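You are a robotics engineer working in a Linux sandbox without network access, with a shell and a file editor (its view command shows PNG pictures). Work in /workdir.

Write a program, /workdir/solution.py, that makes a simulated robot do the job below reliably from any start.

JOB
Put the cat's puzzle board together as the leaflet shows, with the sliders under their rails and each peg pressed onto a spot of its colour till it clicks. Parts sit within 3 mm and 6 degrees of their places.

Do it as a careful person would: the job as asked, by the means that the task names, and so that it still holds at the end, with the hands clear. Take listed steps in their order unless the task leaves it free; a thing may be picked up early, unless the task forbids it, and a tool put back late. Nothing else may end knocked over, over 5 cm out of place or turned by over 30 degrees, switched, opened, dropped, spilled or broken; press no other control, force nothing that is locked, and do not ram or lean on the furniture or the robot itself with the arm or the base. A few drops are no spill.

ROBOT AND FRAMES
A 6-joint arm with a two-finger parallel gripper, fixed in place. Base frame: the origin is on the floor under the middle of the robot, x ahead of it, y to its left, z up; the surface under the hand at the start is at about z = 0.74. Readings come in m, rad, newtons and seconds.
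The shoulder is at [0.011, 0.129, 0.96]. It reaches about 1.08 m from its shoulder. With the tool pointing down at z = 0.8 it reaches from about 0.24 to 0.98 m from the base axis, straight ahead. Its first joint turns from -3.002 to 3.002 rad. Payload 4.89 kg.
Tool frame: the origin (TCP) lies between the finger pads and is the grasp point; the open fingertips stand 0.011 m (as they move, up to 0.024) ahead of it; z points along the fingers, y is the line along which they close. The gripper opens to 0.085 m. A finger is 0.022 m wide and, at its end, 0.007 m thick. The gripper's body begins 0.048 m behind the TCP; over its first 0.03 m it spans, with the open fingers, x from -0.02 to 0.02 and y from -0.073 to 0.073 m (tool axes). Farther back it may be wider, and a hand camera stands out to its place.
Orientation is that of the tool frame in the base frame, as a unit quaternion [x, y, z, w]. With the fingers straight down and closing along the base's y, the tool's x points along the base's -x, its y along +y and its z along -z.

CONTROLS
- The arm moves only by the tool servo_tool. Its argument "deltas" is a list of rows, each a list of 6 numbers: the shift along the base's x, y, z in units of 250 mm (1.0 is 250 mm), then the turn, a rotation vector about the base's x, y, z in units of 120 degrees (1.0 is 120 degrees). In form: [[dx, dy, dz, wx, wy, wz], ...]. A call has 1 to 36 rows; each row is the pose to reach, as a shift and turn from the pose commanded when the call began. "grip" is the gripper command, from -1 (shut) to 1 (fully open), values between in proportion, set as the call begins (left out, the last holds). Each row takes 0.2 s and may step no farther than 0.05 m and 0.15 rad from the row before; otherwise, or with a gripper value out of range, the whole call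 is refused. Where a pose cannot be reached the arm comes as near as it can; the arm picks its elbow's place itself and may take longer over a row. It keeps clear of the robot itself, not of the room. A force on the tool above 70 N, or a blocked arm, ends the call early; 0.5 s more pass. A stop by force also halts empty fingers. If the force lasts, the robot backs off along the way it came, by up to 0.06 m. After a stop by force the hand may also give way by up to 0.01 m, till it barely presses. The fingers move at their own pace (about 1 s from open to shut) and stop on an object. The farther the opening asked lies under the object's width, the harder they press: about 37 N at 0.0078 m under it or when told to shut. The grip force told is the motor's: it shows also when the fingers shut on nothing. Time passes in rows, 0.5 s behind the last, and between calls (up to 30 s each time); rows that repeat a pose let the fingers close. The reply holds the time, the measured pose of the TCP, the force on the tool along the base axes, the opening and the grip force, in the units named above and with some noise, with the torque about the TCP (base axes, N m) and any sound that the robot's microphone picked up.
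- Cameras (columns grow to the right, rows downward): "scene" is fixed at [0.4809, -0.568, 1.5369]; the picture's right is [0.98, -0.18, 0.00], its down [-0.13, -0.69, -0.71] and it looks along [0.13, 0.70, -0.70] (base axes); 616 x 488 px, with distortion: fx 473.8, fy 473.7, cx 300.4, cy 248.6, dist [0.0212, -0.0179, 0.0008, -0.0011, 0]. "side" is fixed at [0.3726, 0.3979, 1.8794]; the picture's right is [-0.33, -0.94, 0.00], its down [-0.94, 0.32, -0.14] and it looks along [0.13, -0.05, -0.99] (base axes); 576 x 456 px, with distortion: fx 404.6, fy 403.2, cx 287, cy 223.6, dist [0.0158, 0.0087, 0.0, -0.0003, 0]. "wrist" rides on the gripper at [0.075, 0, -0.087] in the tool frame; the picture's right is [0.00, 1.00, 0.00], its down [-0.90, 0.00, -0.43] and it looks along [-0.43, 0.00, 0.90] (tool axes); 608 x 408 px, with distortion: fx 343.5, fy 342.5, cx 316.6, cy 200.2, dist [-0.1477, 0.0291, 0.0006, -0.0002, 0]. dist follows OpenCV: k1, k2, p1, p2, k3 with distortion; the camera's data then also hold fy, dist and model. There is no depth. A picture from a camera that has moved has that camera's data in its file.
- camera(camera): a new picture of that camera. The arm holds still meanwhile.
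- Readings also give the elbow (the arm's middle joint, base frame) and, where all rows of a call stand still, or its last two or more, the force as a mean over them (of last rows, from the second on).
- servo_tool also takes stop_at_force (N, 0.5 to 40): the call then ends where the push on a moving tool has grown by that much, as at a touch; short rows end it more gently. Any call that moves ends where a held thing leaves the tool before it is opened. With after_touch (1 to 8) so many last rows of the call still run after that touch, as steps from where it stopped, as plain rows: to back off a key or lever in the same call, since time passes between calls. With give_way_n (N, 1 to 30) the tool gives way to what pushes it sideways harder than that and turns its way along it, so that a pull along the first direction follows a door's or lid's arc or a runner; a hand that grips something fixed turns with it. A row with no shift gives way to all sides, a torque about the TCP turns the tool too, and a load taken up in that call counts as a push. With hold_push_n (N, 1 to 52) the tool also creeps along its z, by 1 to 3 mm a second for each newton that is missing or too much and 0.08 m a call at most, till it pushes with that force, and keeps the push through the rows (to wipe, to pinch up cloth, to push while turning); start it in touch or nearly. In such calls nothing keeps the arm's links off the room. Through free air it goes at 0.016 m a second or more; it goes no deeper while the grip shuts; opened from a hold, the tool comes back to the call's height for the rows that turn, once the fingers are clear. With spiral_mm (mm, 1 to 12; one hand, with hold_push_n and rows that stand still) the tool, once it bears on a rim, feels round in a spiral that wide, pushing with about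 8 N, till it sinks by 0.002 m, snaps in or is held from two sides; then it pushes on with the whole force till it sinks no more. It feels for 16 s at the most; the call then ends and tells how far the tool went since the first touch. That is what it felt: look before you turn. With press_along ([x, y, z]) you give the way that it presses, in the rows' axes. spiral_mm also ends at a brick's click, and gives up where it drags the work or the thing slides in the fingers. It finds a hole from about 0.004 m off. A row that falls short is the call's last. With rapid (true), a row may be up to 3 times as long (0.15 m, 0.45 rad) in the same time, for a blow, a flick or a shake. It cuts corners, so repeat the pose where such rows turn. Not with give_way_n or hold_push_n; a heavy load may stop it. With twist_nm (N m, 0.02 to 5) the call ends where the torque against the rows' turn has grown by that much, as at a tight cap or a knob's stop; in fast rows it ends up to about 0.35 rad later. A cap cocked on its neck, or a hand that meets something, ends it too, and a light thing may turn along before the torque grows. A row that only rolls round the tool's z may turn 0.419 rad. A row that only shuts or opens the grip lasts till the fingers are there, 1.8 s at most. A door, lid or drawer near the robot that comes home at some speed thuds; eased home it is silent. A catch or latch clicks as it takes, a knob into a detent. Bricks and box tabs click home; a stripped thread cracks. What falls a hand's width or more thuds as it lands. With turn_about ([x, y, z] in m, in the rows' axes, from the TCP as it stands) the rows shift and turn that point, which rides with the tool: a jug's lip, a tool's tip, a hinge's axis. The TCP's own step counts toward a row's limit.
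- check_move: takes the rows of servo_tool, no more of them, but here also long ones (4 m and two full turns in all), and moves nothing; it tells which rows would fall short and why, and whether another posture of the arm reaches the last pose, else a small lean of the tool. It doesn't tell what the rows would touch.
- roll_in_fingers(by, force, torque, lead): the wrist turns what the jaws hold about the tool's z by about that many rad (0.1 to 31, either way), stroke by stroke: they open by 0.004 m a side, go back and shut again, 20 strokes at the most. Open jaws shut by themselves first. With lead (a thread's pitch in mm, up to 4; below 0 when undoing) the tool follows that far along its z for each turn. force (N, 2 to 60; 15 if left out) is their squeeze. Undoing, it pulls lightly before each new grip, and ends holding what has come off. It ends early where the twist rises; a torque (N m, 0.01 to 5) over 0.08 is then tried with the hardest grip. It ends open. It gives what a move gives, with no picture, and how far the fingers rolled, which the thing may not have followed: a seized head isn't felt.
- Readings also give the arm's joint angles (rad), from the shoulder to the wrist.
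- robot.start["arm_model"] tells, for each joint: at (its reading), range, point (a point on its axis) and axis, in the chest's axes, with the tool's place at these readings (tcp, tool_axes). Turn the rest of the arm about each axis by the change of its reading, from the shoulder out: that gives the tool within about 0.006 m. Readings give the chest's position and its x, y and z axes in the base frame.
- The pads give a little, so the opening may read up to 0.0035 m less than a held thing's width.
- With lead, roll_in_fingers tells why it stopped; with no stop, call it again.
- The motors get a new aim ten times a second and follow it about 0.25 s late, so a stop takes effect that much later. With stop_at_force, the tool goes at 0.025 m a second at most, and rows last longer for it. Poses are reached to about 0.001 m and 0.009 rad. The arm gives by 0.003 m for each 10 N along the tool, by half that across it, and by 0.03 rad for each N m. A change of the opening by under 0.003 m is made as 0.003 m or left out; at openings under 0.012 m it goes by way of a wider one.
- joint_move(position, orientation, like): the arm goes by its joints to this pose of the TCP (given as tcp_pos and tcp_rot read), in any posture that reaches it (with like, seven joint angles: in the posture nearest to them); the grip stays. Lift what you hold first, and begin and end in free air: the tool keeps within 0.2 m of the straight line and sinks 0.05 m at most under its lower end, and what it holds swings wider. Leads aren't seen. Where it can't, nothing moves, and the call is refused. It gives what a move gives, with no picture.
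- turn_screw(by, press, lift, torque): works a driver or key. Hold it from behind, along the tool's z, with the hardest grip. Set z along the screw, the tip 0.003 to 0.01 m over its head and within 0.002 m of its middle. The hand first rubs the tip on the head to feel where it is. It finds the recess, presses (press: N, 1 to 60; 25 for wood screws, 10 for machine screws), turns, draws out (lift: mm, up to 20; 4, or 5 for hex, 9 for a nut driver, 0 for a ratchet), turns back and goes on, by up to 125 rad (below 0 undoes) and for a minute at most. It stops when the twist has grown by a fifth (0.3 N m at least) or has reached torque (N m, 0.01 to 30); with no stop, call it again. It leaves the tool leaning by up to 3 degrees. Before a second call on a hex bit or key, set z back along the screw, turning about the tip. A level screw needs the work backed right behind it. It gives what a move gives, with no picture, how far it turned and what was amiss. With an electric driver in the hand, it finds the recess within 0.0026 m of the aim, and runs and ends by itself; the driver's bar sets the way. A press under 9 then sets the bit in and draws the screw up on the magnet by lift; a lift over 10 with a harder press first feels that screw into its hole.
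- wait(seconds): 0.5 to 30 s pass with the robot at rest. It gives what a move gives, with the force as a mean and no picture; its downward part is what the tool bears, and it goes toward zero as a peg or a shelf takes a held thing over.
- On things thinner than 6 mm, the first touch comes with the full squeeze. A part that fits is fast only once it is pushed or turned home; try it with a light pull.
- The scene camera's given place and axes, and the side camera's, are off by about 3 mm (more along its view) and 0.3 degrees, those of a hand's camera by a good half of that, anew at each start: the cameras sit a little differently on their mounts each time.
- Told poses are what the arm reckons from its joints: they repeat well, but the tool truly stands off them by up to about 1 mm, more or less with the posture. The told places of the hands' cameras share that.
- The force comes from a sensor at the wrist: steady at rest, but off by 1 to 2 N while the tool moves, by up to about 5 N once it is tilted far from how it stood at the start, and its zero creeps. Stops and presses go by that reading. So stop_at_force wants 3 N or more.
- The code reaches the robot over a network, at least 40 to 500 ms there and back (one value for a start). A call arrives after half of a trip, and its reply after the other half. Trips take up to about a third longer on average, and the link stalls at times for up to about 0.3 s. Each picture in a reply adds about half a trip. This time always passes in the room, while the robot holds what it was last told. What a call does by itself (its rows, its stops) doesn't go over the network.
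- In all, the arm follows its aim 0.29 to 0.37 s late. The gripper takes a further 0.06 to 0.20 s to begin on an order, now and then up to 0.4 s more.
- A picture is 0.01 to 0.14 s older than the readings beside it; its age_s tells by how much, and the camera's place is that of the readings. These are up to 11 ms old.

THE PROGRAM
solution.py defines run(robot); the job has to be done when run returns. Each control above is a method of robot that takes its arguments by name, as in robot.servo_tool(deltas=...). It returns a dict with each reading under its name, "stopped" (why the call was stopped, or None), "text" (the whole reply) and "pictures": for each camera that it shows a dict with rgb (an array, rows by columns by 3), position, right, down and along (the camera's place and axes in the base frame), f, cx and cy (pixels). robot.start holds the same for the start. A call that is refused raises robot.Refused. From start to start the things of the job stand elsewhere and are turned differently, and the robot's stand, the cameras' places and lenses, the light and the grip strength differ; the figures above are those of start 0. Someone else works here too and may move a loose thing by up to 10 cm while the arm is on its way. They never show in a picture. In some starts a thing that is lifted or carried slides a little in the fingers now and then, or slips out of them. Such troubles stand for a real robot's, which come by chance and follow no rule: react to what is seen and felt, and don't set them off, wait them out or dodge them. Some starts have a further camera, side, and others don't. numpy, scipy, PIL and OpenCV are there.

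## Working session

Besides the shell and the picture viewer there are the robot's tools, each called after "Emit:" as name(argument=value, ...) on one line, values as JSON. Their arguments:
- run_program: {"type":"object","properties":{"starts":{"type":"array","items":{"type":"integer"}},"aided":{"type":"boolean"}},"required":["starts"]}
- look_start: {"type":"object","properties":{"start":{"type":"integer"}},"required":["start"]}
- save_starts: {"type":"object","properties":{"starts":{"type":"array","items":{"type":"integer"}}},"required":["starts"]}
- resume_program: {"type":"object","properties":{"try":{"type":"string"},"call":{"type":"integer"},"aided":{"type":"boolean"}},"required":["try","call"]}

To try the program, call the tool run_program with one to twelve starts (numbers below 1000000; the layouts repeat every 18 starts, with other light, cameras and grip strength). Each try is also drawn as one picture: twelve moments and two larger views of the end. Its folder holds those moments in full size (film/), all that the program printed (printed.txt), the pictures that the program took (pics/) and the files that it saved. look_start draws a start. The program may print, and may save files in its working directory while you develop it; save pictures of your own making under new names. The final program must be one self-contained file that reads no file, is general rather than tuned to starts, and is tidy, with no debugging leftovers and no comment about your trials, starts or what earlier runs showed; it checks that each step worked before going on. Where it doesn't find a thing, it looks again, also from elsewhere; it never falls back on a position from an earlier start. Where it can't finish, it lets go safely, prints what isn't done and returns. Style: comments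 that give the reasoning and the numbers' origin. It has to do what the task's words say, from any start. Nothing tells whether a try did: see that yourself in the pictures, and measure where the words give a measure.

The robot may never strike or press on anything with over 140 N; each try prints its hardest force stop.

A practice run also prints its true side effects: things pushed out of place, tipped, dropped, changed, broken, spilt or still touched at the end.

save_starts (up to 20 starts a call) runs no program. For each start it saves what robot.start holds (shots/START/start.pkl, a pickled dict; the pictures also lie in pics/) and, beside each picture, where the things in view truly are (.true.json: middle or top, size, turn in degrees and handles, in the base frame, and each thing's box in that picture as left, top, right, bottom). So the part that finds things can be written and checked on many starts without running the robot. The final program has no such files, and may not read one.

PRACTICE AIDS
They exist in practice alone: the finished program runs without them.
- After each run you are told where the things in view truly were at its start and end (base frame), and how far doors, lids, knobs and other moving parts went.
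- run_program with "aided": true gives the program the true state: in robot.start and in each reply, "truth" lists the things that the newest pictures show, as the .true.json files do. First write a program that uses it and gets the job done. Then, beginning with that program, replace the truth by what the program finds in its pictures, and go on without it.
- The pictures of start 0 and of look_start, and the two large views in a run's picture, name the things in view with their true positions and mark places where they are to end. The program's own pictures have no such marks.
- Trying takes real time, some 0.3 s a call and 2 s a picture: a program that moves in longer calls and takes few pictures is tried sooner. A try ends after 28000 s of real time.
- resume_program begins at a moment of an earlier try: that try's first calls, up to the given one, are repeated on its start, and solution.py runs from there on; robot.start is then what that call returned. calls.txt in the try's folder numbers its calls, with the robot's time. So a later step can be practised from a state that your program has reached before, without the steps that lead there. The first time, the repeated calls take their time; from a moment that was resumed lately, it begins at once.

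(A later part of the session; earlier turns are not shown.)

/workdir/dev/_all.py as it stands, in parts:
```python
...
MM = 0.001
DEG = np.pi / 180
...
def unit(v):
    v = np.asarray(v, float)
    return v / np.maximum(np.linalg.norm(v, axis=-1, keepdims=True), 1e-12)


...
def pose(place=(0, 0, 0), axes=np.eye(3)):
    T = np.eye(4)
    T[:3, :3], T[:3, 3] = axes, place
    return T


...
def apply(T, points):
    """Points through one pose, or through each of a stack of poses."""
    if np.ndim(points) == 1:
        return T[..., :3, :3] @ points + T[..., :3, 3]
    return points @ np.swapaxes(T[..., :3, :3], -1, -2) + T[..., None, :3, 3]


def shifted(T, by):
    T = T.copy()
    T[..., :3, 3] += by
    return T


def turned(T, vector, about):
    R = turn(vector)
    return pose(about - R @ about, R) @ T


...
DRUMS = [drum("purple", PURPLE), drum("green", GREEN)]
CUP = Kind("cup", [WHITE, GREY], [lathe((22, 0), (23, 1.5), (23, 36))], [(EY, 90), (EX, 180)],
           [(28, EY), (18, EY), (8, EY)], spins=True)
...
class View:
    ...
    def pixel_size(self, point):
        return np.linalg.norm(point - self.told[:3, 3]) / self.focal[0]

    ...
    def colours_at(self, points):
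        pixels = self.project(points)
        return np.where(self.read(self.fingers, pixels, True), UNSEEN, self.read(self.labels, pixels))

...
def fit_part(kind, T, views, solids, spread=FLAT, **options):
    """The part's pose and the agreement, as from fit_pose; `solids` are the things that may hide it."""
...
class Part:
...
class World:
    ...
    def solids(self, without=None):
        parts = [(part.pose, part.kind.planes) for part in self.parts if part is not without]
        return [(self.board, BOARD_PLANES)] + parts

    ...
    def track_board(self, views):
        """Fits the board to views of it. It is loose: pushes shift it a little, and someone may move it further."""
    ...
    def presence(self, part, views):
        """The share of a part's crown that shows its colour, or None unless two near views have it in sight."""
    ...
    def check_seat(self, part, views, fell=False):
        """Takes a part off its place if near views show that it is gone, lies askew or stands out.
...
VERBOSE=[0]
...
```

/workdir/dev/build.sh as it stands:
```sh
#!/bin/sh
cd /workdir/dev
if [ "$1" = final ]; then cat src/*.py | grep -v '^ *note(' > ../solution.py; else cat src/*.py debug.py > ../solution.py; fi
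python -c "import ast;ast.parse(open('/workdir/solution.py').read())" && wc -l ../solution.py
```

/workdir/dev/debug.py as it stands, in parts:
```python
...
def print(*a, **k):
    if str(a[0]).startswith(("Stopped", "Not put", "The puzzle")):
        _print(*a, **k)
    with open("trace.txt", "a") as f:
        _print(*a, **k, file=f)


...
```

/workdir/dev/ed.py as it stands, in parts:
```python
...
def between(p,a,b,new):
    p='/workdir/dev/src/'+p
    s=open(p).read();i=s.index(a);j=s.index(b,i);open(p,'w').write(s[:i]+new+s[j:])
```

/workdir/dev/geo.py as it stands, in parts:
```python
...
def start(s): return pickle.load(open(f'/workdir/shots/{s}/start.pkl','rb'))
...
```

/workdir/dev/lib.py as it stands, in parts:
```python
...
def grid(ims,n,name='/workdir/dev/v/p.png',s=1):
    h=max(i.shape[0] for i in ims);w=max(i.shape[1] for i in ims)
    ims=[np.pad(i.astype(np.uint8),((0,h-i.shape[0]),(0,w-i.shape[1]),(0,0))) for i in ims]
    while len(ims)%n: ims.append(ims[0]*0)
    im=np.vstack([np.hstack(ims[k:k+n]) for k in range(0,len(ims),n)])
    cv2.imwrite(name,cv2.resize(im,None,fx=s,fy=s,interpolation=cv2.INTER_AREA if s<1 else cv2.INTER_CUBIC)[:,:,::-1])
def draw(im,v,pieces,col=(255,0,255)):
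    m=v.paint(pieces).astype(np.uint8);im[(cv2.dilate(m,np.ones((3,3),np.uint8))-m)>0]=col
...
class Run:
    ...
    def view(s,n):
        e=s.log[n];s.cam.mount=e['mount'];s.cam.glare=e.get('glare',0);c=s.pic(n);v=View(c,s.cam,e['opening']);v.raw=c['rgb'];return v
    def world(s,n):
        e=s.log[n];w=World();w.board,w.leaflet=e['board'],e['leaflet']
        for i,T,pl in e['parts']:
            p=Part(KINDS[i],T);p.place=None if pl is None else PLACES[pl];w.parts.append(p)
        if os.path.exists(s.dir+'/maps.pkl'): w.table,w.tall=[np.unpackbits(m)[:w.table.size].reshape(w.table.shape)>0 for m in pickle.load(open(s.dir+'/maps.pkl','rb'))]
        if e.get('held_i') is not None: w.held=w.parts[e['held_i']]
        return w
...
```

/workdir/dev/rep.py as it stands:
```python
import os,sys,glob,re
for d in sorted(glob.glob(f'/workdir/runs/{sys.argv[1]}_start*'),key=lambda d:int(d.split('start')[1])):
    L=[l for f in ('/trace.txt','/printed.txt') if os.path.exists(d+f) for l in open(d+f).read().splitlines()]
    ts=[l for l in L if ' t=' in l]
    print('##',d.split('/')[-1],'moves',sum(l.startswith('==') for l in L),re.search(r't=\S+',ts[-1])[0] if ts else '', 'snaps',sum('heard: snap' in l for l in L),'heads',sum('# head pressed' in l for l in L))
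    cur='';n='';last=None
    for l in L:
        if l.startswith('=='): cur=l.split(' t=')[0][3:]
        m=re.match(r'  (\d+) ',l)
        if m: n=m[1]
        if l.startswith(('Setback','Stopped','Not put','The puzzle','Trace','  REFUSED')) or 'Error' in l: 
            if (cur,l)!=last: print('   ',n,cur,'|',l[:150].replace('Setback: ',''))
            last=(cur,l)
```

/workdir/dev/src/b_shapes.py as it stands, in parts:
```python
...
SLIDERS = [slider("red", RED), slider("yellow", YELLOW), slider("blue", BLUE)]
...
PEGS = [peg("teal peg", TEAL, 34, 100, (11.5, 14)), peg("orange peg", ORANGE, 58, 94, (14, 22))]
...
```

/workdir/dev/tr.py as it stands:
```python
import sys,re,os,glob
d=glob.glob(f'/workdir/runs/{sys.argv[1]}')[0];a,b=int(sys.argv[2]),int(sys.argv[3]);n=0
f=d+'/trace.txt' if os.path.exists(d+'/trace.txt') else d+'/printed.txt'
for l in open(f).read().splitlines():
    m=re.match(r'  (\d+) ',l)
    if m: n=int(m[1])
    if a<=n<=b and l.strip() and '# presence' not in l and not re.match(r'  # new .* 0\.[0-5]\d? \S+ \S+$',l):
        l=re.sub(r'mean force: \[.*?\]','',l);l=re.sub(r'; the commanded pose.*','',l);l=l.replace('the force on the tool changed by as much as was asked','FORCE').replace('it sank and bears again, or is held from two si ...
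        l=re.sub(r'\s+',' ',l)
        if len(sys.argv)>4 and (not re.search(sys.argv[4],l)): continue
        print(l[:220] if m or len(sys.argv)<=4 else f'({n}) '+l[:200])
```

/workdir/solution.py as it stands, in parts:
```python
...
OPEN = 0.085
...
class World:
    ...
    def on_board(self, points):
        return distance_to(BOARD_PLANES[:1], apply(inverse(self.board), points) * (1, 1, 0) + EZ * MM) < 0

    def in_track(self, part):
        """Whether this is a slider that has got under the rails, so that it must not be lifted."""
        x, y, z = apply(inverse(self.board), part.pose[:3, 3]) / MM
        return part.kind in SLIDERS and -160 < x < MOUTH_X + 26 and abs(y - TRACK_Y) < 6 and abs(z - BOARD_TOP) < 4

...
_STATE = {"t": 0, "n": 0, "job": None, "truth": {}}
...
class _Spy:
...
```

```bash
cd /workdir/dev; python tr.py 040_start4006 0 16 | cut -c1-160; cat > c6.py <<'E'
from lib import *
import _all
R=Run('040_start4006'); ns=sorted(R.log); print(ns[:10])
for n in ns[:8]:
    print(n,[(t['name'],t['centre'],t['tilt']) for t in R.log[n]['truth'] or [] if 'drum' in t['name']])
ims=[]
for n in ns[:6]:
    v=R.view(n); w=R.world(n); d=[p for p in w.parts if p.kind is DRUMS[1]][0]
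    im=v.raw.copy(); draw(im,v,d.pieces); ims.append(im)
grid(ims,3,s=0.8)
E
python c6.py
```

```text
 1 t=1345.0 rows 3 p=[ 850.7 -119.1 939.6] F=[0.5, -1.1, 0.3] o=45.2/19.7 hardest press of base, trunk or arm so far: 31 N
 KEYS [stopped, text, time, tcp_pos, tcp_rot, ft_force, wrist_torque, opening, finger_force, joint angles, elbow, "joints allow a turn about the tools z of", ch
 2 t=1348.4 rows 12 {grip: 1.0} p=[761.1 -55.5 941.9] F=[0.7, -1.6, 1.0] o=85.2/0.1 heard: thud | hardest press of base, trunk or arm so far: 31 N
 3 picture
 4 t=1352.7 rows 14 {grip: 1.0} p=[730.7 23.6 942. ] F=[1.0, -1.3, 1.1] o=85.2/0.1 hardest press of base, trunk or arm so far: 31 N
 5 picture
 6 t=1356.6 rows 13 {grip: 1.0} p=[808. 59.6 942. ] F=[0.1, -1.9, 1.0] o=84.8/0.0 hardest press of base, trunk or arm so far: 31 N
 7 picture
 # board d=[-0.3 -0.4 0. ] r=[ 0. 0. -0.2] 0.72 451.0
 # judge cup d=[0.1 0.3 8.8] r=[0. 0. 0.] 0.47 8.83
 8 t=1359.0 rows 5 {grip: 1.0} p=[868.7 -59.9 941.9] F=[0.5, -0.9, 1.4] o=85.2/0.1 hardest press of base, trunk or arm so far: 31 N
 9 picture
 10 t=1362.8 rows 13 {grip: 1.0} p=[792.5 -95.4 941.8] F=[1.1, -1.2, 0.4] o=85.2/0.0 hardest press of base, trunk or arm so far: 31 N
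 11 picture
 12 t=1366.9 rows 14 {grip: 1.0} p=[ 822. -175.9 941.8] F=[0.4, -1.1, 1.3] o=85.2/0.0 hardest press of base, trunk or arm so far: 31 N
 13 picture
 # new cup at [ 863.5 -118.7 789.5] tilt 147 0.95 0.83 1.0
 # mouth 0
 # mouth 1
 # board d=[0.3 0.1 0. ] r=[ 0. 0. -0.1] 0.99 356.0
 # judge blue slider d=[ 0. -0.3 0. ] r=[0. 0. 0.] 0.87 0.02
 # judge stop pin d=[ 0.1 -0.2 -0.1] r=[-0. -0. 0.] 0.61 -0.13
 # judge upright d=[-1. 0.1 0.4] r=[0. 0. 0.] 0.58 0.37
 # judge upright d=[-0.4 -0.1 0.4] r=[0. 0. 0.] 0.69 0.37
 # judge purple drum d=[ 0.5 1.6 -0.4] r=[ 8.9 -0. 0. ] 0.84 -0.61
 # judge green drum d=[-2.4 -2. 9.5] r=[7.3 0. 0. ] 0.63 9.36
== green drum t=1366.9 call 13 cost 2.7 w 44 tilt 7>0 last False at [847. 88. 848.]
 14 t=1378.9 rows 22 {grip: 1.0} p=[837.4 66.7 913.7] F=[0.5, -1.4, 1.4] o=85.2/0.1 hardest press of base, trunk or arm so far: 31 N
 15 t=1380.3 rows 3 {grip: 1.0} p=[838.7 88.6 910.8] F=[0.4, -1.9, 1.2] o=85.2/0.0 hardest press of base, trunk or arm so far: 31 N
 16 picture
 # mouth 0
 # mouth 0
 # pick green drum d=[0. 0. 0.] r=[0. 0. 0.]
[3, 5, 7, 9, 11, 13, 16, 25, 32, 35]
3 [('green treat drum', [0.854, 0.087, 0.82], 9), ('purple treat drum', [0.852, 0.004, 0.819], 9)]
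5 [('green treat drum', [0.854, 0.087, 0.82], 9), ('purple treat drum', [0.852, 0.004, 0.819], 9)]
7 [('green treat drum', [0.854, 0.087, 0.82], 9), ('purple treat drum', [0.852, 0.004, 0.819], 9)]
9 [('green treat drum', [0.854, 0.087, 0.82], 9), ('purple treat drum', [0.852, 0.004, 0.819], 9)]
11 [('green treat drum', [0.854, 0.087, 0.82], 9), ('purple treat drum', [0.852, 0.004, 0.819], 9)]
13 [('green treat drum', [0.854, 0.087, 0.82], 9), ('purple treat drum', [0.852, 0.004, 0.819], 9)]
16 [('green treat drum', [0.854, 0.087, 0.82], 9), ('purple treat drum', [0.852, 0.004, 0.819], 9)]
25 [('green treat drum', [0.739, 0.251, 0.78], 25), ('purple treat drum', [0.852, 0.004, 0.819], 9)]
```

View /workdir/dev/v/p.png

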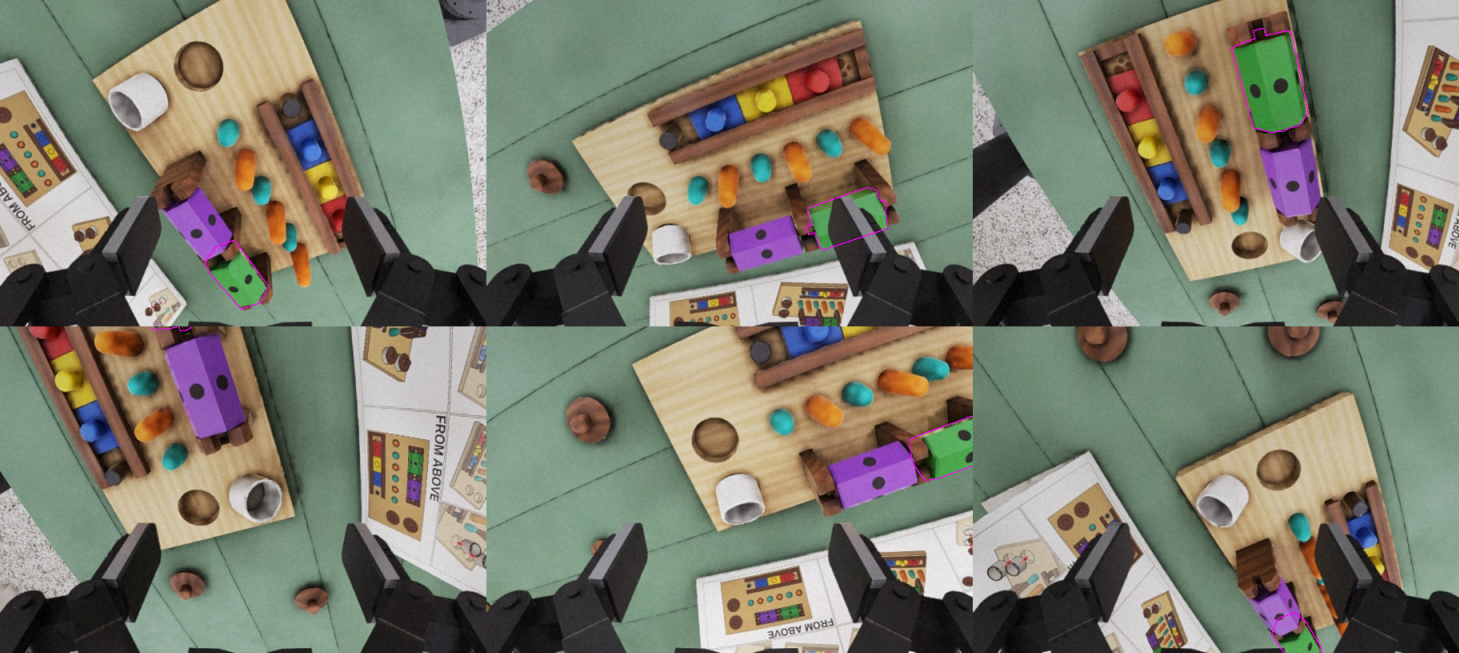

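```bash
cd /workdir/dev; cat > c7.py <<'E'
from lib import *
R=Run('040_start4006'); ns=sorted(R.log)
def hyp(w,part,views):
    kind, seat = part.kind, Part(part.kind, w.board @ part.place.pose)
    way = w.board[:3, :3] @ unit(part.place.way)
    stuck = 6 * MM if kind in SLIDERS else 8 * MM if kind in DRUMS else part.place.way[2]
    res=[]
    for sp,outs in ((4,(0,stuck)),(0.3,(0,))):
        spread = np.array([sp * MM, sp * MM, sp * MM * (kind not in SLIDERS), 10 * DEG * (kind in DRUMS), 0, 0])
        starts = [shifted(turned(seat.pose, seat.pose[:3, 0] * roll * DEG, seat.middle), way * out) for roll in ((0, 20, 40) if kind in DRUMS else (0,)) for out in outs]
        T,a=max((fit_part(kind, T, views, w.solids(without=part), spread, axes=w.board[:3, :3]) for T in starts), key=lambda f:f[1])
        res.append((round(a,2),round((apply(T, kind.middle) - seat.middle) @ way/MM,1)))
    return res
for group in (3,5,7),(9,11,13),ns[-3:]:
    w=R.world(group[-1]); views=[R.view(n) for n in group]; w.track_board(views)
    print(group)
    for p in w.parts:
        if p.place and p.kind not in PEGS:
            vs=[v for v in views if v.pixel_size(p.middle)<1.2*MM]
            print('  ',p.kind.name,w.presence(p,vs),hyp(w,p,vs),[round(float(np.mean(v.colours_at(apply(p.pose,p.kind.probes))!=UNSEEN)),2) for v in vs])
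E
python c7.py
```

```text
(3, 5, 7)
   red slider 0.9857142857142858 [(np.float64(0.98), np.float64(0.7)), (np.float64(0.98), np.float64(0.7))] [0.48, 1.0, 1.0]
   yellow slider 0.9619047619047619 [(np.float64(0.86), np.float64(0.7)), (np.float64(0.82), np.float64(0.7))] [1.0, 1.0, 1.0]
   blue slider 0.9714285714285714 [(np.float64(0.74), np.float64(0.6)), (np.float64(0.72), np.float64(0.5))] [1.0, 1.0, 1.0]
   stop pin 1.0 [(np.float64(0.63), np.float64(-0.2)), (np.float64(0.63), np.float64(-0.2))] [1.0, 1.0, 1.0]
   upright 0.9545454545454546 [(np.float64(0.74), np.float64(0.3)), (np.float64(0.71), np.float64(0.2))] [1.0, 0.79, 1.0]
   upright 1.0 [(np.float64(0.51), np.float64(0.7)), (np.float64(0.52), np.float64(0.6))] [1.0, 1.0, 1.0]
   upright 1.0 [(np.float64(0.69), np.float64(0.7)), (np.float64(0.71), np.float64(0.5))] [0.96, 1.0, 0.96]
   purple drum 0.9293542501798746 [(np.float64(0.82), np.float64(-0.1)), (np.float64(0.81), np.float64(-0.1))] [1.0, 1.0, 1.0]
   green drum 0.9777777777777777 [(np.float64(0.68), np.float64(-0.3)), (np.float64(0.69), np.float64(-0.2))] [1.0, 0.27, 1.0]
(9, 11, 13)
   red slider None [(np.float64(0.4), np.float64(-0.0)), (np.float64(0.4), np.float64(-0.1))] [0.5, 0.0]
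   yellow slider None [(np.float64(0.72), np.float64(0.6)), (np.float64(0.72), np.float64(0.5))] [1.0, 0.1, 0.0]
   blue slider 1.0 [(np.float64(0.88), np.float64(0.0)), (np.float64(0.88), np.float64(0.0))] [1.0, 0.62, 0.27]
   stop pin 1.0 [(np.float64(0.62), np.float64(0.3)), (np.float64(0.61), np.float64(-0.0))] [1.0, 1.0, 1.0]
   upright None [(np.float64(0.25), np.float64(17.0)), (np.float64(0.2), np.float64(0.0))] [0.0, 0.58]
   upright 1.0 [(np.float64(0.56), np.float64(0.4)), (np.float64(0.59), np.float64(0.2))] [0.75, 1.0, 1.0]
   upright 0.9922480620155039 [(np.float64(0.69), np.float64(0.4)), (np.float64(0.7), np.float64(0.2))] [1.0, 1.0, 1.0]
   purple drum 0.9302536231884058 [(np.float64(0.83), np.float64(-0.6)), (np.float64(0.84), np.float64(-0.5))] [1.0, 1.0, 1.0]
   green drum 0.9383333333333332 [(np.float64(0.64), np.float64(9.7)), (np.float64(0.58), np.float64(0.4))] [0.0, 0.75, 0.79]
[166, 168, 170]
   red slider 0.9714285714285714 [(np.float64(0.95), np.float64(0.8)), (np.float64(0.98), np.float64(0.7))] [1.0, 1.0, 1.0]
   yellow slider 0.9523809523809524 [(np.float64(0.77), np.float64(0.5)), (np.float64(0.75), np.float64(0.5))] [1.0, 1.0, 1.0]
   blue slider 0.9619047619047619 [(np.float64(0.77), np.float64(0.2)), (np.float64(0.75), np.float64(0.2))] [1.0, 1.0, 1.0]
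   stop pin 1.0 [(np.float64(0.69), np.float64(-0.4)), (np.float64(0.68), np.float64(-0.2))] [1.0, 1.0, 1.0]
   upright None [(np.float64(0.64), np.float64(-1.0)), (np.float64(0.64), np.float64(-0.6))] [1.0, 0.0, 1.0]
   upright 1.0 [(np.float64(0.61), np.float64(0.2)), (np.float64(0.63), np.float64(0.1))] [1.0, 1.0, 1.0]
   upright 0.9753086419753086 [(np.float64(0.78), np.float64(0.5)), (np.float64(0.77), np.float64(0.4))] [1.0, 1.0, 0.98]
   purple drum 0.9568903942305477 [(np.float64(0.88), np.float64(0.6)), (np.float64(0.86), np.float64(0.5))] [0.94, 1.0, 0.92]
   green drum 0.98040794417606 [(np.float64(0.75), np.float64(0.3)), (np.float64(0.76), np.float64(0.3))] [1.0, 0.6, 1.0]
   cup None [(np.float64(0.03), np.float64(18.1)), (0.0, np.float64(0.0))] [1.0, 1.0, 1.0]
   cover 1.0 [(np.float64(0.84), np.float64(0.1)), (np.float64(0.84), np.float64(0.1))] [1.0, 0.96, 1.0]
   cover 1.0 [(np.float64(0.59), np.float64(-0.1)), (np.float64(0.59), np.float64(-0.0))] [1.0, 0.0, 1.0]
   cup None [(0.0, np.float64(0.0)), (0.0, np.float64(0.0))] [1.0, 0.08, 1.0]
```

```bash
cd /workdir/dev; cat > e42.py <<'E'
from ed import *
between('d_world.py','''        In a hole or track it can't tilt much''','''        out = (apply(T, kind.middle) - seat.middle) @ way''','''        In a hole or track it can't tilt much, so the fits only shift it, starting both from the seat
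        and from where it would be stuck. A drum also rolls; with an end on a horn its middle is 8 mm up.
        """
        def best_fit(leeway, outs):
            spread = np.array([leeway, leeway, leeway * (kind not in SLIDERS), 10 * DEG * (kind in DRUMS), 0, 0])
            starts = [shifted(turned(seat.pose, seat.pose[:3, 0] * roll * DEG, seat.middle), way * out)
                      for roll in ((0, 20, 40) if kind in DRUMS else (0,)) for out in outs]
            return max((fit_part(kind, T, views, self.solids(without=part), spread, axes=self.board[:3, :3])
                        for T in starts), key=lambda fit: fit[1])

        kind, seat = part.kind, Part(part.kind, self.board @ part.place.pose)
        way = self.board[:3, :3] @ unit(part.place.way)
        stuck = 6 * MM if kind in SLIDERS else 8 * MM if kind in DRUMS else part.place.way[2]
        home, away = best_fit(0.3 * MM, [0]), best_fit(4 * MM, [0, stuck])
        # A partial view fits poses along its line of sight about equally well, so only a clear gain counts.
        T, agreement = away if away[1] > home[1] + 0.12 else home
''')
E
python e42.py; cat > c8.py <<'E'
from lib import *
import _all; _all.VERBOSE[0]=1
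for name,group in (('040_start4006',(9,11,13)),('039_start4006',(88,90)),('039_start306',(86,88)),('039_start304',(85,87))):
    R=Run(name); w=R.world(group[-1]); views=[R.view(n) for n in group]; w.track_board(views)
    for p in list(w.parts):
        if p.place and p.kind in (CUP,*DRUMS):
            w.check_seat(p,views); print(name,p.kind.name,'placed' if p.place else 'loose' if p in w.parts else 'removed',p.pose[2,2].round(2))
E
python c8.py 2>&1 | grep -v presence; python - <<'E'
import pickle
E
grep -n "KEYS" ../runs/040_start4006/trace.txt | cut -c1-600
```

```text
  # board  d=[0.322 0.136 0.   ] r=[ 0.     0.    -0.122] 0.74 505.0
  # judge purple drum d=[ 0.449  1.672 -0.318] r=[8.866 0.    0.   ] 0.84 -0.55
040_start4006 purple drum placed 1.0
  # judge green drum d=[-0.323 14.264  7.32 ] r=[50.635 -0.     0.   ] 0.58 0.35
040_start4006 green drum placed 1.0
  # board  d=[ 0.225 -0.094  0.   ] r=[ 0.     0.    -0.002] 0.99 386.0
  # judge cup d=[-1.592 -6.44   7.182] r=[-0. -0. -0.] 0.58 7.18
039_start4006 cup removed 1.0
  # board  d=[0.065 0.297 0.   ] r=[ 0.    0.   -0.01] 1.0 261.0
  # judge cup d=[-1.074  5.996  8.141] r=[ 0. -0. -0.] 0.59 8.14
039_start306 cup removed 1.0
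  # board  d=[-0.036 -0.078  0.   ] r=[ 0.     0.    -0.028] 0.99 395.0
  # judge cup d=[ 0.623  0.523 -1.327] r=[0. 0. 0.] 1.0 -1.33
  # mouth 2
039_start304 cup loose -1.0
2:  KEYS ['stopped', 'text', 'time', 'tcp_pos', 'tcp_rot', 'ft_force', 'wrist_torque', 'opening', 'finger_force', 'joint angles', 'elbow', "joints allow a turn about the tool's z of", 'chest position', 'chest axes', 'heard', 'hardest press of base, trunk or arm so far', 'truth', 'pictures'] thud
```

```bash
cd /workdir/dev; cat > harness_drop.py <<'E'


# ======== forced drops (development only) ========
_get = _Spy.__getattr__
_DROP = {"left": 4}


def _dropping(s, name):
    f = _get(s, name)
    if name != "servo_tool":
        return f

    def call(**k):
        j = _STATE["job"]
        rng = _DROP.setdefault("rng", np.random.default_rng(int(np.asarray(s.start["pictures"]["wrist"]["rgb"]).sum()) + SEED))
        held, rows = j.world.held, k["deltas"]
        free = not any(a in k for a in ("stop_at_force", "hold_push_n", "grip"))
        if held and free and len(rows) >= 6 and j.arm.opening > j.empty and not j.world.in_track(held) and _DROP["left"] and j.doubt is None:
            chance = CHANCE.get(held.kind.name.split()[-1], 0.1)
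            if rng.random() < chance:
                _DROP["left"] -= 1
                n = min(int(len(rows) * rng.random() ** 0.6) + 1, len(rows))
                r = f(deltas=rows[:n])
                print("FORCED DROP", held.kind.name, "on board" if j.world.on_board(np.array(r["tcp_pos"])) else "on table")
                f(deltas=[[0] * 6] * 2, grip=min(2 * (r["opening"] + 0.006) / OPEN - 1, 1))
                f(deltas=[[0] * 6] * 2)
                r = dict(f(deltas=[[0] * 6], grip=-1))
                r["stopped"] = "the held thing left the tool"
                return r
        return f(**k)
    return call


_Spy.__getattr__ = _dropping
SEED = 1
CHANCE = {"slider": 0.1, "pin": 0.15, "peg": 0.04, "upright": 0.15, "drum": 0.25, "cup": 0.3, "cover": 0.35}
E
./build.sh && cat harness_drop.py >> ../solution.py; sed -i "s/l.startswith(('Setback'/l.startswith(('FORCED','Setback'/" rep.py
```

```text
2029 ../solution.py
```

Emit:
run_program(starts=[100,101,102,103,104,105,106,107,108,109], aided=true)

```text
start 100: the program ran to its end; ended at 1688 s after 843 calls; force stops 0; side effects: none; picture: runs/041_start100/film.png
truly, at the start (base frame, m): puzzle board middle [0.79, 0.0, 0.758], turned -90.0 degrees; red slider middle [0.833, -0.508, 0.753], turned -101.0 degrees; yellow slider middle [0.615, -0.212, 0.753], turned -72.0 degrees; blue slider middle [1.039, -0.406, 0.753], turned -120.0 degrees; stop pin middle [0.819, -0.201, 0.761], turned -172.0 degrees; notched upright middle [0.581, 0.077, 0.782], turned -59.0 degrees; notched upright middle [0.868, 0.221, 0.782], turned -129.0 degrees; notched upright middle [0.804, 0.301, 0.782], turned -36.0 degrees; green treat drum middle [0.988, 0.317, 0.759], turned 35.0 degrees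; purple treat drum middle [0.725, 0.226, 0.759], turned -20.0 degrees; treat cup middle [0.62, 0.163, 0.758], turned -177.0 degrees; cup cover middle [0.879, -0.319, 0.755], turned 15.0 degrees; treat cup middle [0.625, 0.347, 0.758], turned -27.0 degrees; cup cover middle [0.716, -0.238, 0.755], turned -89.0 degrees; tall orange peg middle [0.931, -0.127, 0.75], turned -86.0 degrees; short teal peg middle [0.604, -0.125, 0.75], turned -124.0 degrees
truly, at the end (base frame, m): puzzle board middle [0.79, 0.001, 0.758], turned -90.0 degrees; red slider middle [0.726, 0.106, 0.777], turned -91.0 degrees; yellow slider middle [0.726, 0.054, 0.777], turned -90.0 degrees; blue slider middle [0.725, 0.004, 0.777], turned -90.0 degrees; stop pin middle [0.726, -0.047, 0.768], turned -151.0 degrees; notched upright middle [0.854, 0.129, 0.789], turned -90.0 degrees; notched upright middle [0.854, -0.035, 0.789], turned -90.0 degrees; notched upright middle [0.854, 0.047, 0.789], turned -90.0 degrees; green treat drum middle [0.854, 0.088, 0.819], turned -90.0 degrees; purple treat drum middle [0.854, 0.007, 0.82], turned -90.0 degrees; treat cup middle [0.852, -0.116, 0.765], turned 167.0 degrees; cup cover middle [0.788, -0.116, 0.791], turned 0.0 degrees; treat cup middle [0.788, -0.116, 0.765], turned -52.0 degrees; cup cover middle [0.852, -0.116, 0.791], turned -103.0 degrees; tall orange peg middle [0.792, 0.136, 0.793], turned 141.0 degrees; short teal peg middle [0.792, 0.099, 0.781], turned 105.0 degrees
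The puzzle is put together.

start 101: the program ran to its end; ended at 754 s after 373 calls; force stops 0; side effects: cpuz yellow on the floor; picture: runs/041_start101/film.png
truly, at the start (base frame, m): puzzle board middle [0.84, 0.05, 0.758], turned -90.0 degrees; red slider middle [0.651, -0.288, 0.753], turned 142.0 degrees; yellow slider middle [0.67, 0.037, 0.753], turned 65.0 degrees; blue slider middle [0.688, -0.206, 0.753], turned -109.0 degrees; stop pin middle [0.632, -0.138, 0.761], turned -110.0 degrees; notched upright middle [0.704, 0.27, 0.782], turned 6.0 degrees; notched upright middle [0.766, 0.559, 0.782], turned 76.0 degrees; notched upright middle [1.003, 0.366, 0.782], turned 120.0 degrees; green treat drum middle [0.715, 0.352, 0.759], turned 71.0 degrees; purple treat drum middle [0.857, 0.416, 0.759], turned 93.0 degrees; treat cup middle [0.681, 0.193, 0.758], turned 5.0 degrees; cup cover middle [0.755, -0.48, 0.755], turned 87.0 degrees; treat cup middle [0.706, 0.473, 0.758], turned 76.0 degrees; cup cover middle [1.064, -0.289, 0.755], turned 178.0 degrees; tall orange peg middle [1.01, 0.039, 0.75], turned 97.0 degrees; short teal peg middle [0.678, -0.437, 0.75], turned -11.0 degrees
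truly, at the end (base frame, m): puzzle board middle [0.84, 0.05, 0.758], turned -90.0 degrees; red slider middle [0.776, 0.153, 0.777], turned 91.0 degrees; yellow slider middle [0.225, 0.208, 0.014], turned 174.0 degrees; blue slider middle [0.688, -0.206, 0.753], turned -109.0 degrees; stop pin middle [0.632, -0.138, 0.761], turned -110.0 degrees; notched upright middle [0.704, 0.27, 0.782], turned 6.0 degrees; notched upright middle [0.766, 0.559, 0.782], turned 76.0 degrees; notched upright middle [1.003, 0.366, 0.782], turned 120.0 degrees; green treat drum middle [0.715, 0.352, 0.759], turned 71.0 degrees; purple treat drum middle [0.857, 0.416, 0.759], turned 93.0 degrees; treat cup middle [0.681, 0.193, 0.758], turned 5.0 degrees; cup cover middle [0.755, -0.48, 0.755], turned 87.0 degrees; treat cup middle [0.706, 0.473, 0.758], turned 76.0 degrees; cup cover middle [1.064, -0.289, 0.755], turned 178.0 degrees; tall orange peg middle [1.01, 0.039, 0.75], turned 97.0 degrees; short teal peg middle [0.678, -0.437, 0.75], turned -11.0 degrees
Stopped: too many setbacks
Not put in: yellow slider, blue slider, stop pin, teal peg, teal peg, teal peg, orange peg, orange peg, orange peg, upright, upright, upright, purple drum, green drum, cup, cup, cover, cover

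start 102: the program ran to its end; ended at 1643 s after 807 calls; force stops 0; side effects: none; picture: runs/041_start102/film.png
truly, at the start (base frame, m): puzzle board middle [0.761, -0.063, 0.758], turned -95.0 degrees; red slider middle [0.843, -0.514, 0.753], turned 121.0 degrees; yellow slider middle [0.576, -0.025, 0.753], turned 60.0 degrees; blue slider middle [0.725, -0.534, 0.753], turned -93.0 degrees; stop pin middle [0.929, 0.024, 0.761], turned 139.0 degrees; notched upright middle [0.752, 0.313, 0.782], turned 24.0 degrees; notched upright middle [0.641, 0.264, 0.782], turned -173.0 degrees; notched upright middle [0.594, 0.375, 0.782], turned -173.0 degrees; green treat drum middle [0.699, 0.164, 0.759], turned -89.0 degrees; purple treat drum middle [0.96, 0.298, 0.759], turned 82.0 degrees; treat cup middle [0.77, 0.231, 0.758], turned -24.0 degrees; cup cover middle [0.689, -0.305, 0.755], turned -28.0 degrees; treat cup middle [0.941, 0.172, 0.758], turned -28.0 degrees; cup cover middle [0.595, -0.419, 0.755], turned 136.0 degrees; tall orange peg middle [0.999, -0.062, 0.75], turned 102.0 degrees; short teal peg middle [0.928, -0.124, 0.75], turned 0.0 degrees
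truly, at the end (base frame, m): puzzle board middle [0.757, -0.063, 0.758], turned -96.0 degrees; red slider middle [0.704, 0.046, 0.777], turned -96.0 degrees; yellow slider middle [0.699, -0.004, 0.777], turned 84.0 degrees; blue slider middle [0.694, -0.055, 0.777], turned -96.0 degrees; stop pin middle [0.689, -0.105, 0.768], turned 118.0 degrees; notched upright middle [0.825, -0.024, 0.789], turned 84.0 degrees; notched upright middle [0.834, 0.058, 0.789], turned 84.0 degrees; notched upright middle [0.817, -0.105, 0.789], turned 84.0 degrees; green treat drum middle [0.829, 0.017, 0.82], turned -96.0 degrees; purple treat drum middle [0.82, -0.065, 0.819], turned -96.0 degrees; treat cup middle [0.744, -0.181, 0.765], turned -64.0 degrees; cup cover middle [0.807, -0.187, 0.791], turned -19.0 degrees; treat cup middle [0.807, -0.186, 0.765], turned -46.0 degrees; cup cover middle [0.743, -0.181, 0.791], turned 160.0 degrees; tall orange peg middle [0.773, 0.071, 0.793], turned 135.0 degrees; short teal peg middle [0.761, -0.039, 0.781], turned -157.0 degrees
The puzzle is put together.

start 103: the program ran to its end; ended at 1280 s after 707 calls; force stops 0; side effects: none; picture: runs/041_start103/film.png
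truly, at the start (base frame, m): puzzle board middle [0.724, -0.053, 0.758], turned 84.0 degrees; red slider middle [0.699, -0.288, 0.753], turned 8.0 degrees; yellow slider middle [0.604, -0.316, 0.753], turned -105.0 degrees; blue slider middle [0.742, -0.523, 0.753], turned 107.0 degrees; stop pin middle [0.651, 0.168, 0.761], turned -85.0 degrees; notched upright middle [0.82, 0.159, 0.782], turned 150.0 degrees; notched upright middle [0.81, 0.311, 0.782], turned 116.0 degrees; notched upright middle [0.641, 0.236, 0.782], turned 139.0 degrees; green treat drum middle [0.706, 0.311, 0.759], turned -81.0 degrees; purple treat drum middle [0.937, 0.347, 0.759], turned 17.0 degrees; treat cup middle [0.784, 0.24, 0.758], turned 65.0 degrees; cup cover middle [1.053, -0.366, 0.755], turned 179.0 degrees; treat cup middle [0.722, 0.426, 0.758], turned -111.0 degrees; cup cover middle [0.912, -0.488, 0.755], turned -129.0 degrees; tall orange peg middle [0.677, -0.407, 0.75], turned 95.0 degrees; short teal peg middle [0.867, -0.303, 0.75], turned 149.0 degrees
truly, at the end (base frame, m): puzzle board middle [0.723, -0.053, 0.758], turned 84.0 degrees; red slider middle [0.777, -0.163, 0.777], turned 84.0 degrees; yellow slider middle [0.781, -0.112, 0.777], turned -96.0 degrees; blue slider middle [0.787, -0.062, 0.777], turned 85.0 degrees; stop pin middle [0.792, -0.012, 0.768], turned -90.0 degrees; notched upright middle [0.646, -0.174, 0.789], turned 84.0 degrees; notched upright middle [0.663, -0.011, 0.789], turned 84.0 degrees; notched upright middle [0.655, -0.092, 0.789], turned 84.0 degrees; green treat drum middle [0.65, -0.133, 0.82], turned 84.0 degrees; purple treat drum middle [0.658, -0.051, 0.819], turned -96.0 degrees; treat cup middle [0.674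, 0.07, 0.765], turned 45.0 degrees; cup cover middle [0.674, 0.07, 0.791], turned -60.0 degrees; treat cup middle [0.738, 0.064, 0.765], turned -136.0 degrees; cup cover middle [0.738, 0.064, 0.791], turned -70.0 degrees; tall orange peg middle [0.723, -0.04, 0.793], turned -110.0 degrees; short teal peg middle [0.711, -0.15, 0.781], turned -93.0 degrees
The puzzle is put together.

start 104: the program ran to its end; ended at 1372 s after 729 calls; force stops 0; side effects: none; picture: runs/041_start104/film.png
truly, at the start (base frame, m): puzzle board middle [0.841, 0.075, 0.758], turned -91.0 degrees; red slider middle [0.932, -0.367, 0.753], turned -16.0 degrees; yellow slider middle [0.677, -0.308, 0.753], turned -133.0 degrees; blue slider middle [0.674, -0.398, 0.753], turned 52.0 degrees; stop pin middle [0.821, -0.131, 0.761], turned 81.0 degrees; notched upright middle [1.013, 0.344, 0.782], turned -78.0 degrees; notched upright middle [0.653, 0.267, 0.782], turned 115.0 degrees; notched upright middle [0.783, 0.352, 0.782], turned -96.0 degrees; green treat drum middle [0.753, 0.524, 0.759], turned 154.0 degrees; purple treat drum middle [0.67, -0.07, 0.759], turned -154.0 degrees; treat cup middle [0.685, 0.119, 0.758], turned 58.0 degrees; cup cover middle [0.888, -0.153, 0.755], turned 10.0 degrees; treat cup middle [0.683, 0.392, 0.758], turned 62.0 degrees; cup cover middle [0.772, -0.267, 0.755], turned 18.0 degrees; tall orange peg middle [0.983, -0.034, 0.75], turned 125.0 degrees; short teal peg middle [1.099, -0.216, 0.75], turned 21.0 degrees
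truly, at the end (base frame, m): puzzle board middle [0.84, 0.075, 0.758], turned -90.0 degrees; red slider middle [0.777, 0.18, 0.777], turned 89.0 degrees; yellow slider middle [0.777, 0.129, 0.777], turned -90.0 degrees; blue slider middle [0.776, 0.079, 0.777], turned 89.0 degrees; stop pin middle [0.776, 0.028, 0.768], turned 81.0 degrees; notched upright middle [0.904, 0.121, 0.789], turned -90.0 degrees; notched upright middle [0.905, 0.203, 0.789], turned 90.0 degrees; notched upright middle [0.903, 0.039, 0.789], turned -90.0 degrees; green treat drum middle [0.905, 0.163, 0.82], turned -91.0 degrees; purple treat drum middle [0.904, 0.08, 0.82], turned 89.0 degrees; treat cup middle [0.901, -0.043, 0.765], turned 42.0 degrees; cup cover middle [0.901, -0.042, 0.791], turned 10.0 degrees; treat cup middle [0.837, -0.042, 0.765], turned 31.0 degrees; cup cover middle [0.838, -0.042, 0.791], turned 32.0 degrees; tall orange peg middle [0.843, 0.21, 0.793], turned 11.0 degrees; short teal peg middle [0.842, 0.099, 0.781], turned 179.0 degrees
The puzzle is put together.

start 105: the program ran to its end; ended at 1274 s after 708 calls; force stops 0; side effects: none; picture: runs/041_start105/film.png
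truly, at the start (base frame, m): puzzle board middle [0.776, 0.045, 0.758], turned -93.0 degrees; red slider middle [0.581, -0.339, 0.753], turned -64.0 degrees; yellow slider middle [0.573, -0.128, 0.753], turned 62.0 degrees; blue slider middle [0.695, -0.232, 0.753], turned -36.0 degrees; stop pin middle [0.631, 0.111, 0.761], turned -51.0 degrees; notched upright middle [0.759, 0.562, 0.782], turned -96.0 degrees; notched upright middle [0.77, 0.401, 0.782], turned -147.0 degrees; notched upright middle [0.668, 0.436, 0.782], turned -161.0 degrees; green treat drum middle [0.746, 0.466, 0.759], turned -8.0 degrees; purple treat drum middle [0.896, 0.323, 0.759], turned 22.0 degrees; treat cup middle [0.67, 0.321, 0.758], turned 141.0 degrees; cup cover middle [0.548, 0.131, 0.755], turned -72.0 degrees; treat cup middle [0.577, 0.309, 0.758], turned -139.0 degrees; cup cover middle [0.694, -0.403, 0.755], turned -58.0 degrees; tall orange peg middle [0.837, -0.165, 0.75], turned 28.0 degrees; short teal peg middle [0.593, -0.238, 0.75], turned -149.0 degrees
truly, at the end (base frame, m): puzzle board middle [0.775, 0.044, 0.758], turned -94.0 degrees; red slider middle [0.718, 0.151, 0.777], turned -94.0 degrees; yellow slider middle [0.714, 0.101, 0.777], turned 87.0 degrees; blue slider middle [0.711, 0.051, 0.777], turned -93.0 degrees; stop pin middle [0.708, 0.0, 0.768], turned -67.0 degrees; notched upright middle [0.836, 0.004, 0.789], turned -94.0 degrees; notched upright middle [0.847, 0.168, 0.789], turned -94.0 degrees; notched upright middle [0.842, 0.086, 0.789], turned 86.0 degrees; green treat drum middle [0.845, 0.126, 0.819], turned 86.0 degrees; purple treat drum middle [0.839, 0.044, 0.82], turned -94.0 degrees; treat cup middle [0.829, -0.078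, 0.765], turned 108.0 degrees; cup cover middle [0.829, -0.078, 0.791], turned -90.0 degrees; treat cup middle [0.766, -0.074, 0.765], turned -172.0 degrees; cup cover middle [0.765, -0.074, 0.791], turned -32.0 degrees; tall orange peg middle [0.786, 0.178, 0.793], turned -133.0 degrees; short teal peg middle [0.778, 0.068, 0.781], turned 99.0 degrees
The puzzle is put together.

start 106: the program ran to its end; ended at 1492 s after 807 calls; force stops 0; side effects: none; picture: runs/041_start106/film.png
truly, at the start (base frame, m): puzzle board middle [0.766, 0.045, 0.758], turned 1.0 degrees; red slider middle [0.655, -0.271, 0.753], turned -162.0 degrees; yellow slider middle [0.673, -0.441, 0.753], turned -68.0 degrees; blue slider middle [0.845, -0.413, 0.753], turned 127.0 degrees; stop pin middle [0.868, -0.341, 0.761], turned 70.0 degrees; notched upright middle [0.889, 0.415, 0.782], turned -27.0 degrees; notched upright middle [0.859, 0.255, 0.782], turned 92.0 degrees; notched upright middle [0.655, 0.379, 0.782], turned 105.0 degrees; green treat drum middle [0.793, 0.4, 0.759], turned -10.0 degrees; purple treat drum middle [0.746, 0.212, 0.759], turned -26.0 degrees; treat cup middle [0.632, 0.24, 0.758], turned 26.0 degrees; cup cover middle [1.013, -0.302, 0.755], turned 150.0 degrees; treat cup middle [0.767, 0.297, 0.758], turned 169.0 degrees; cup cover middle [0.739, -0.241, 0.755], turned -101.0 degrees; tall orange peg middle [0.689, -0.15, 0.75], turned -30.0 degrees; short teal peg middle [0.917, -0.326, 0.75], turned 61.0 degrees
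truly, at the end (base frame, m): puzzle board middle [0.763, 0.043, 0.758], turned 3.0 degrees; red slider middle [0.663, -0.026, 0.777], turned -177.0 degrees; yellow slider middle [0.713, -0.024, 0.777], turned 3.0 degrees; blue slider middle [0.764, -0.022, 0.777], turned -177.0 degrees; stop pin middle [0.814, -0.019, 0.768], turned 87.0 degrees; notched upright middle [0.795, 0.109, 0.789], turned -177.0 degrees; notched upright middle [0.631, 0.1, 0.789], turned 3.0 degrees; notched upright middle [0.713, 0.104, 0.789], turned -177.0 degrees; green treat drum middle [0.672, 0.101, 0.819], turned 3.0 degrees; purple treat drum middle [0.754, 0.106, 0.82], turned 3.0 degrees; treat cup middle [0.877, 0.111, 0.765], turned 14.0 degrees; cup cover middle [1.013, -0.302, 0.755], turned 150.0 degrees; treat cup middle [0.882, 0.049, 0.772], turned 124.0 degrees; cup cover middle [0.739, -0.241, 0.755], turned -101.0 degrees; tall orange peg middle [0.628, 0.038, 0.793], turned -146.0 degrees; short teal peg middle [0.812, 0.048, 0.781], turned 40.0 degrees
Stopped: too many setbacks
Not put in: cup, cover, cover

start 107: the program ran to its end; ended at 1035 s after 588 calls; force stops 0; side effects: none; picture: runs/041_start107/film.png
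truly, at the start (base frame, m): puzzle board middle [0.672, 0.011, 0.758], turned -100.0 degrees; red slider middle [0.572, -0.602, 0.753], turned -9.0 degrees; yellow slider middle [0.481, -0.232, 0.753], turned 71.0 degrees; blue slider middle [0.827, -0.325, 0.753], turned 94.0 degrees; stop pin middle [0.743, -0.351, 0.761], turned 134.0 degrees; notched upright middle [0.614, 0.228, 0.782], turned 100.0 degrees; notched upright middle [0.676, 0.351, 0.782], turned -57.0 degrees; notched upright middle [0.897, 0.373, 0.782], turned 5.0 degrees; green treat drum middle [0.89, 0.156, 0.759], turned 45.0 degrees; purple treat drum middle [0.494, 0.11, 0.759], turned 113.0 degrees; treat cup middle [0.551, 0.338, 0.758], turned -81.0 degrees; cup cover middle [0.708, -0.269, 0.755], turned -127.0 degrees; treat cup middle [0.545, 0.247, 0.758], turned -97.0 degrees; cup cover middle [0.644, -0.444, 0.755], turned 104.0 degrees; tall orange peg middle [0.624, -0.24, 0.75], turned -30.0 degrees; short teal peg middle [0.831, -0.429, 0.75], turned -167.0 degrees
truly, at the end (base frame, m): puzzle board middle [0.671, 0.012, 0.758], turned -99.0 degrees; red slider middle [0.624, 0.125, 0.777], turned 81.0 degrees; yellow slider middle [0.616, 0.074, 0.777], turned 80.0 degrees; blue slider middle [0.608, 0.024, 0.777], turned 81.0 degrees; stop pin middle [0.6, -0.025, 0.768], turned 155.0 degrees; notched upright middle [0.614, 0.228, 0.782], turned 100.0 degrees; notched upright middle [0.676, 0.351, 0.782], turned -57.0 degrees; notched upright middle [0.897, 0.373, 0.782], turned 5.0 degrees; green treat drum middle [0.89, 0.156, 0.759], turned 45.0 degrees; purple treat drum middle [0.494, 0.11, 0.759], turned 113.0 degrees; treat cup middle [0.551, 0.338,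 0.758], turned -81.0 degrees; cup cover middle [0.708, -0.269, 0.755], turned -127.0 degrees; treat cup middle [0.545, 0.247, 0.758], turned -97.0 degrees; cup cover middle [0.644, -0.444, 0.755], turned 104.0 degrees; tall orange peg middle [0.695, 0.145, 0.793], turned -135.0 degrees; short teal peg middle [0.665, -0.037, 0.781], turned -70.0 degrees
Stopped: too many setbacks
Not put in: orange peg, upright, upright, upright, purple drum, green drum, cup, cup, cover, cover

start 108: the program ran to its end; ended at 1196 s after 653 calls; force stops 0; side effects: none; picture: runs/041_start108/film.png
truly, at the start (base frame, m): puzzle board middle [0.756, 0.275, 0.758], turned 95.0 degrees; red slider middle [0.635, -0.235, 0.753], turned 100.0 degrees; yellow slider middle [0.592, -0.073, 0.753], turned -174.0 degrees; blue slider middle [0.534, 0.01, 0.753], turned 111.0 degrees; stop pin middle [0.561, 0.211, 0.761], turned -42.0 degrees; notched upright middle [0.777, 0.518, 0.782], turned 13.0 degrees; notched upright middle [0.833, 0.574, 0.782], turned -147.0 degrees; notched upright middle [0.681, 0.526, 0.782], turned -60.0 degrees; green treat drum middle [0.6, 0.543, 0.759], turned -66.0 degrees; purple treat drum middle [0.668, 0.645, 0.759], turned -11.0 degrees; treat cup middle [0.589, 0.363, 0.758], turned -66.0 degrees; cup cover middle [0.681, -0.024, 0.755], turned -8.0 degrees; treat cup middle [0.511, 0.659, 0.758], turned -171.0 degrees; cup cover middle [0.556, 0.115, 0.755], turned -109.0 degrees; tall orange peg middle [0.824, 0.049, 0.75], turned -28.0 degrees; short teal peg middle [0.777, -0.183, 0.75], turned -145.0 degrees
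truly, at the end (base frame, m): puzzle board middle [0.754, 0.274, 0.758], turned 95.0 degrees; red slider middle [0.828, 0.176, 0.777], turned 95.0 degrees; yellow slider middle [0.822, 0.226, 0.777], turned -85.0 degrees; blue slider middle [0.818, 0.276, 0.777], turned 94.0 degrees; stop pin middle [0.814, 0.327, 0.768], turned -37.0 degrees; notched upright middle [0.702, 0.14, 0.789], turned -85.0 degrees; notched upright middle [0.688, 0.304, 0.789], turned 95.0 degrees; notched upright middle [0.695, 0.222, 0.789], turned -85.0 degrees; green treat drum middle [0.699, 0.18, 0.82], turned 95.0 degrees; purple treat drum middle [0.691, 0.262, 0.82], turned -85.0 degrees; treat cup middle [0.682, 0.385, 0.765], turned -47.0 degrees; cup cover middle [0.746, 0.391, 0.791], turned 27.0 degrees; treat cup middle [0.746, 0.392, 0.765], turned 169.0 degrees; cup cover middle [0.682, 0.385, 0.791], turned -59.0 degrees; tall orange peg middle [0.759, 0.213, 0.793], turned -119.0 degrees; short teal peg middle [0.748, 0.323, 0.781], turned -12.0 degrees
The puzzle is put together.

start 109: the program ran to its end; ended at 1235 s after 687 calls; force stops 0; side effects: none; picture: runs/041_start109/film.png
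truly, at the start (base frame, m): puzzle board middle [0.809, 0.105, 0.758], turned -90.0 degrees; red slider middle [0.635, -0.208, 0.753], turned 26.0 degrees; yellow slider middle [0.905, -0.272, 0.753], turned -180.0 degrees; blue slider middle [0.745, -0.29, 0.753], turned 54.0 degrees; stop pin middle [0.698, -0.214, 0.761], turned 78.0 degrees; notched upright middle [0.852, 0.47, 0.782], turned -180.0 degrees; notched upright middle [0.661, 0.302, 0.782], turned 123.0 degrees; notched upright middle [0.78, 0.397, 0.782], turned 179.0 degrees; green treat drum middle [0.971, 0.377, 0.759], turned -42.0 degrees; purple treat drum middle [0.903, 0.57, 0.759], turned 144.0 degrees; treat cup middle [0.869, 0.396, 0.758], turned 112.0 degrees; cup cover middle [0.654, -0.338, 0.755], turned 80.0 degrees; treat cup middle [0.649, 0.232, 0.758], turned 38.0 degrees; cup cover middle [0.821, -0.251, 0.755], turned 2.0 degrees; tall orange peg middle [0.618, 0.013, 0.75], turned 15.0 degrees; short teal peg middle [0.872, -0.1, 0.75], turned -96.0 degrees
truly, at the end (base frame, m): puzzle board middle [0.809, 0.105, 0.758], turned -89.0 degrees; red slider middle [0.744, 0.208, 0.777], turned 91.0 degrees; yellow slider middle [0.745, 0.158, 0.777], turned -89.0 degrees; blue slider middle [0.745, 0.107, 0.777], turned 92.0 degrees; stop pin middle [0.746, 0.056, 0.768], turned -37.0 degrees; notched upright middle [0.874, 0.071, 0.789], turned 91.0 degrees; notched upright middle [0.87, 0.235, 0.789], turned 92.0 degrees; notched upright middle [0.872, 0.153, 0.789], turned 91.0 degrees; green treat drum middle [0.971, 0.377, 0.759], turned -42.0 degrees; purple treat drum middle [0.777, 0.204, 0.794], turned 111.0 degrees; treat cup middle [0.869, 0.396, 0.758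], turned 112.0 degrees; cup cover middle [0.654, -0.338, 0.755], turned 80.0 degrees; treat cup middle [0.649, 0.232, 0.758], turned 38.0 degrees; cup cover middle [0.821, -0.251, 0.755], turned 2.0 degrees; tall orange peg middle [0.81, 0.166, 0.793], turned -104.0 degrees; short teal peg middle [0.809, 0.203, 0.781], turned 124.0 degrees
Stopped: too many setbacks
Not put in: purple drum, green drum, cup, cup, cover, cover
```

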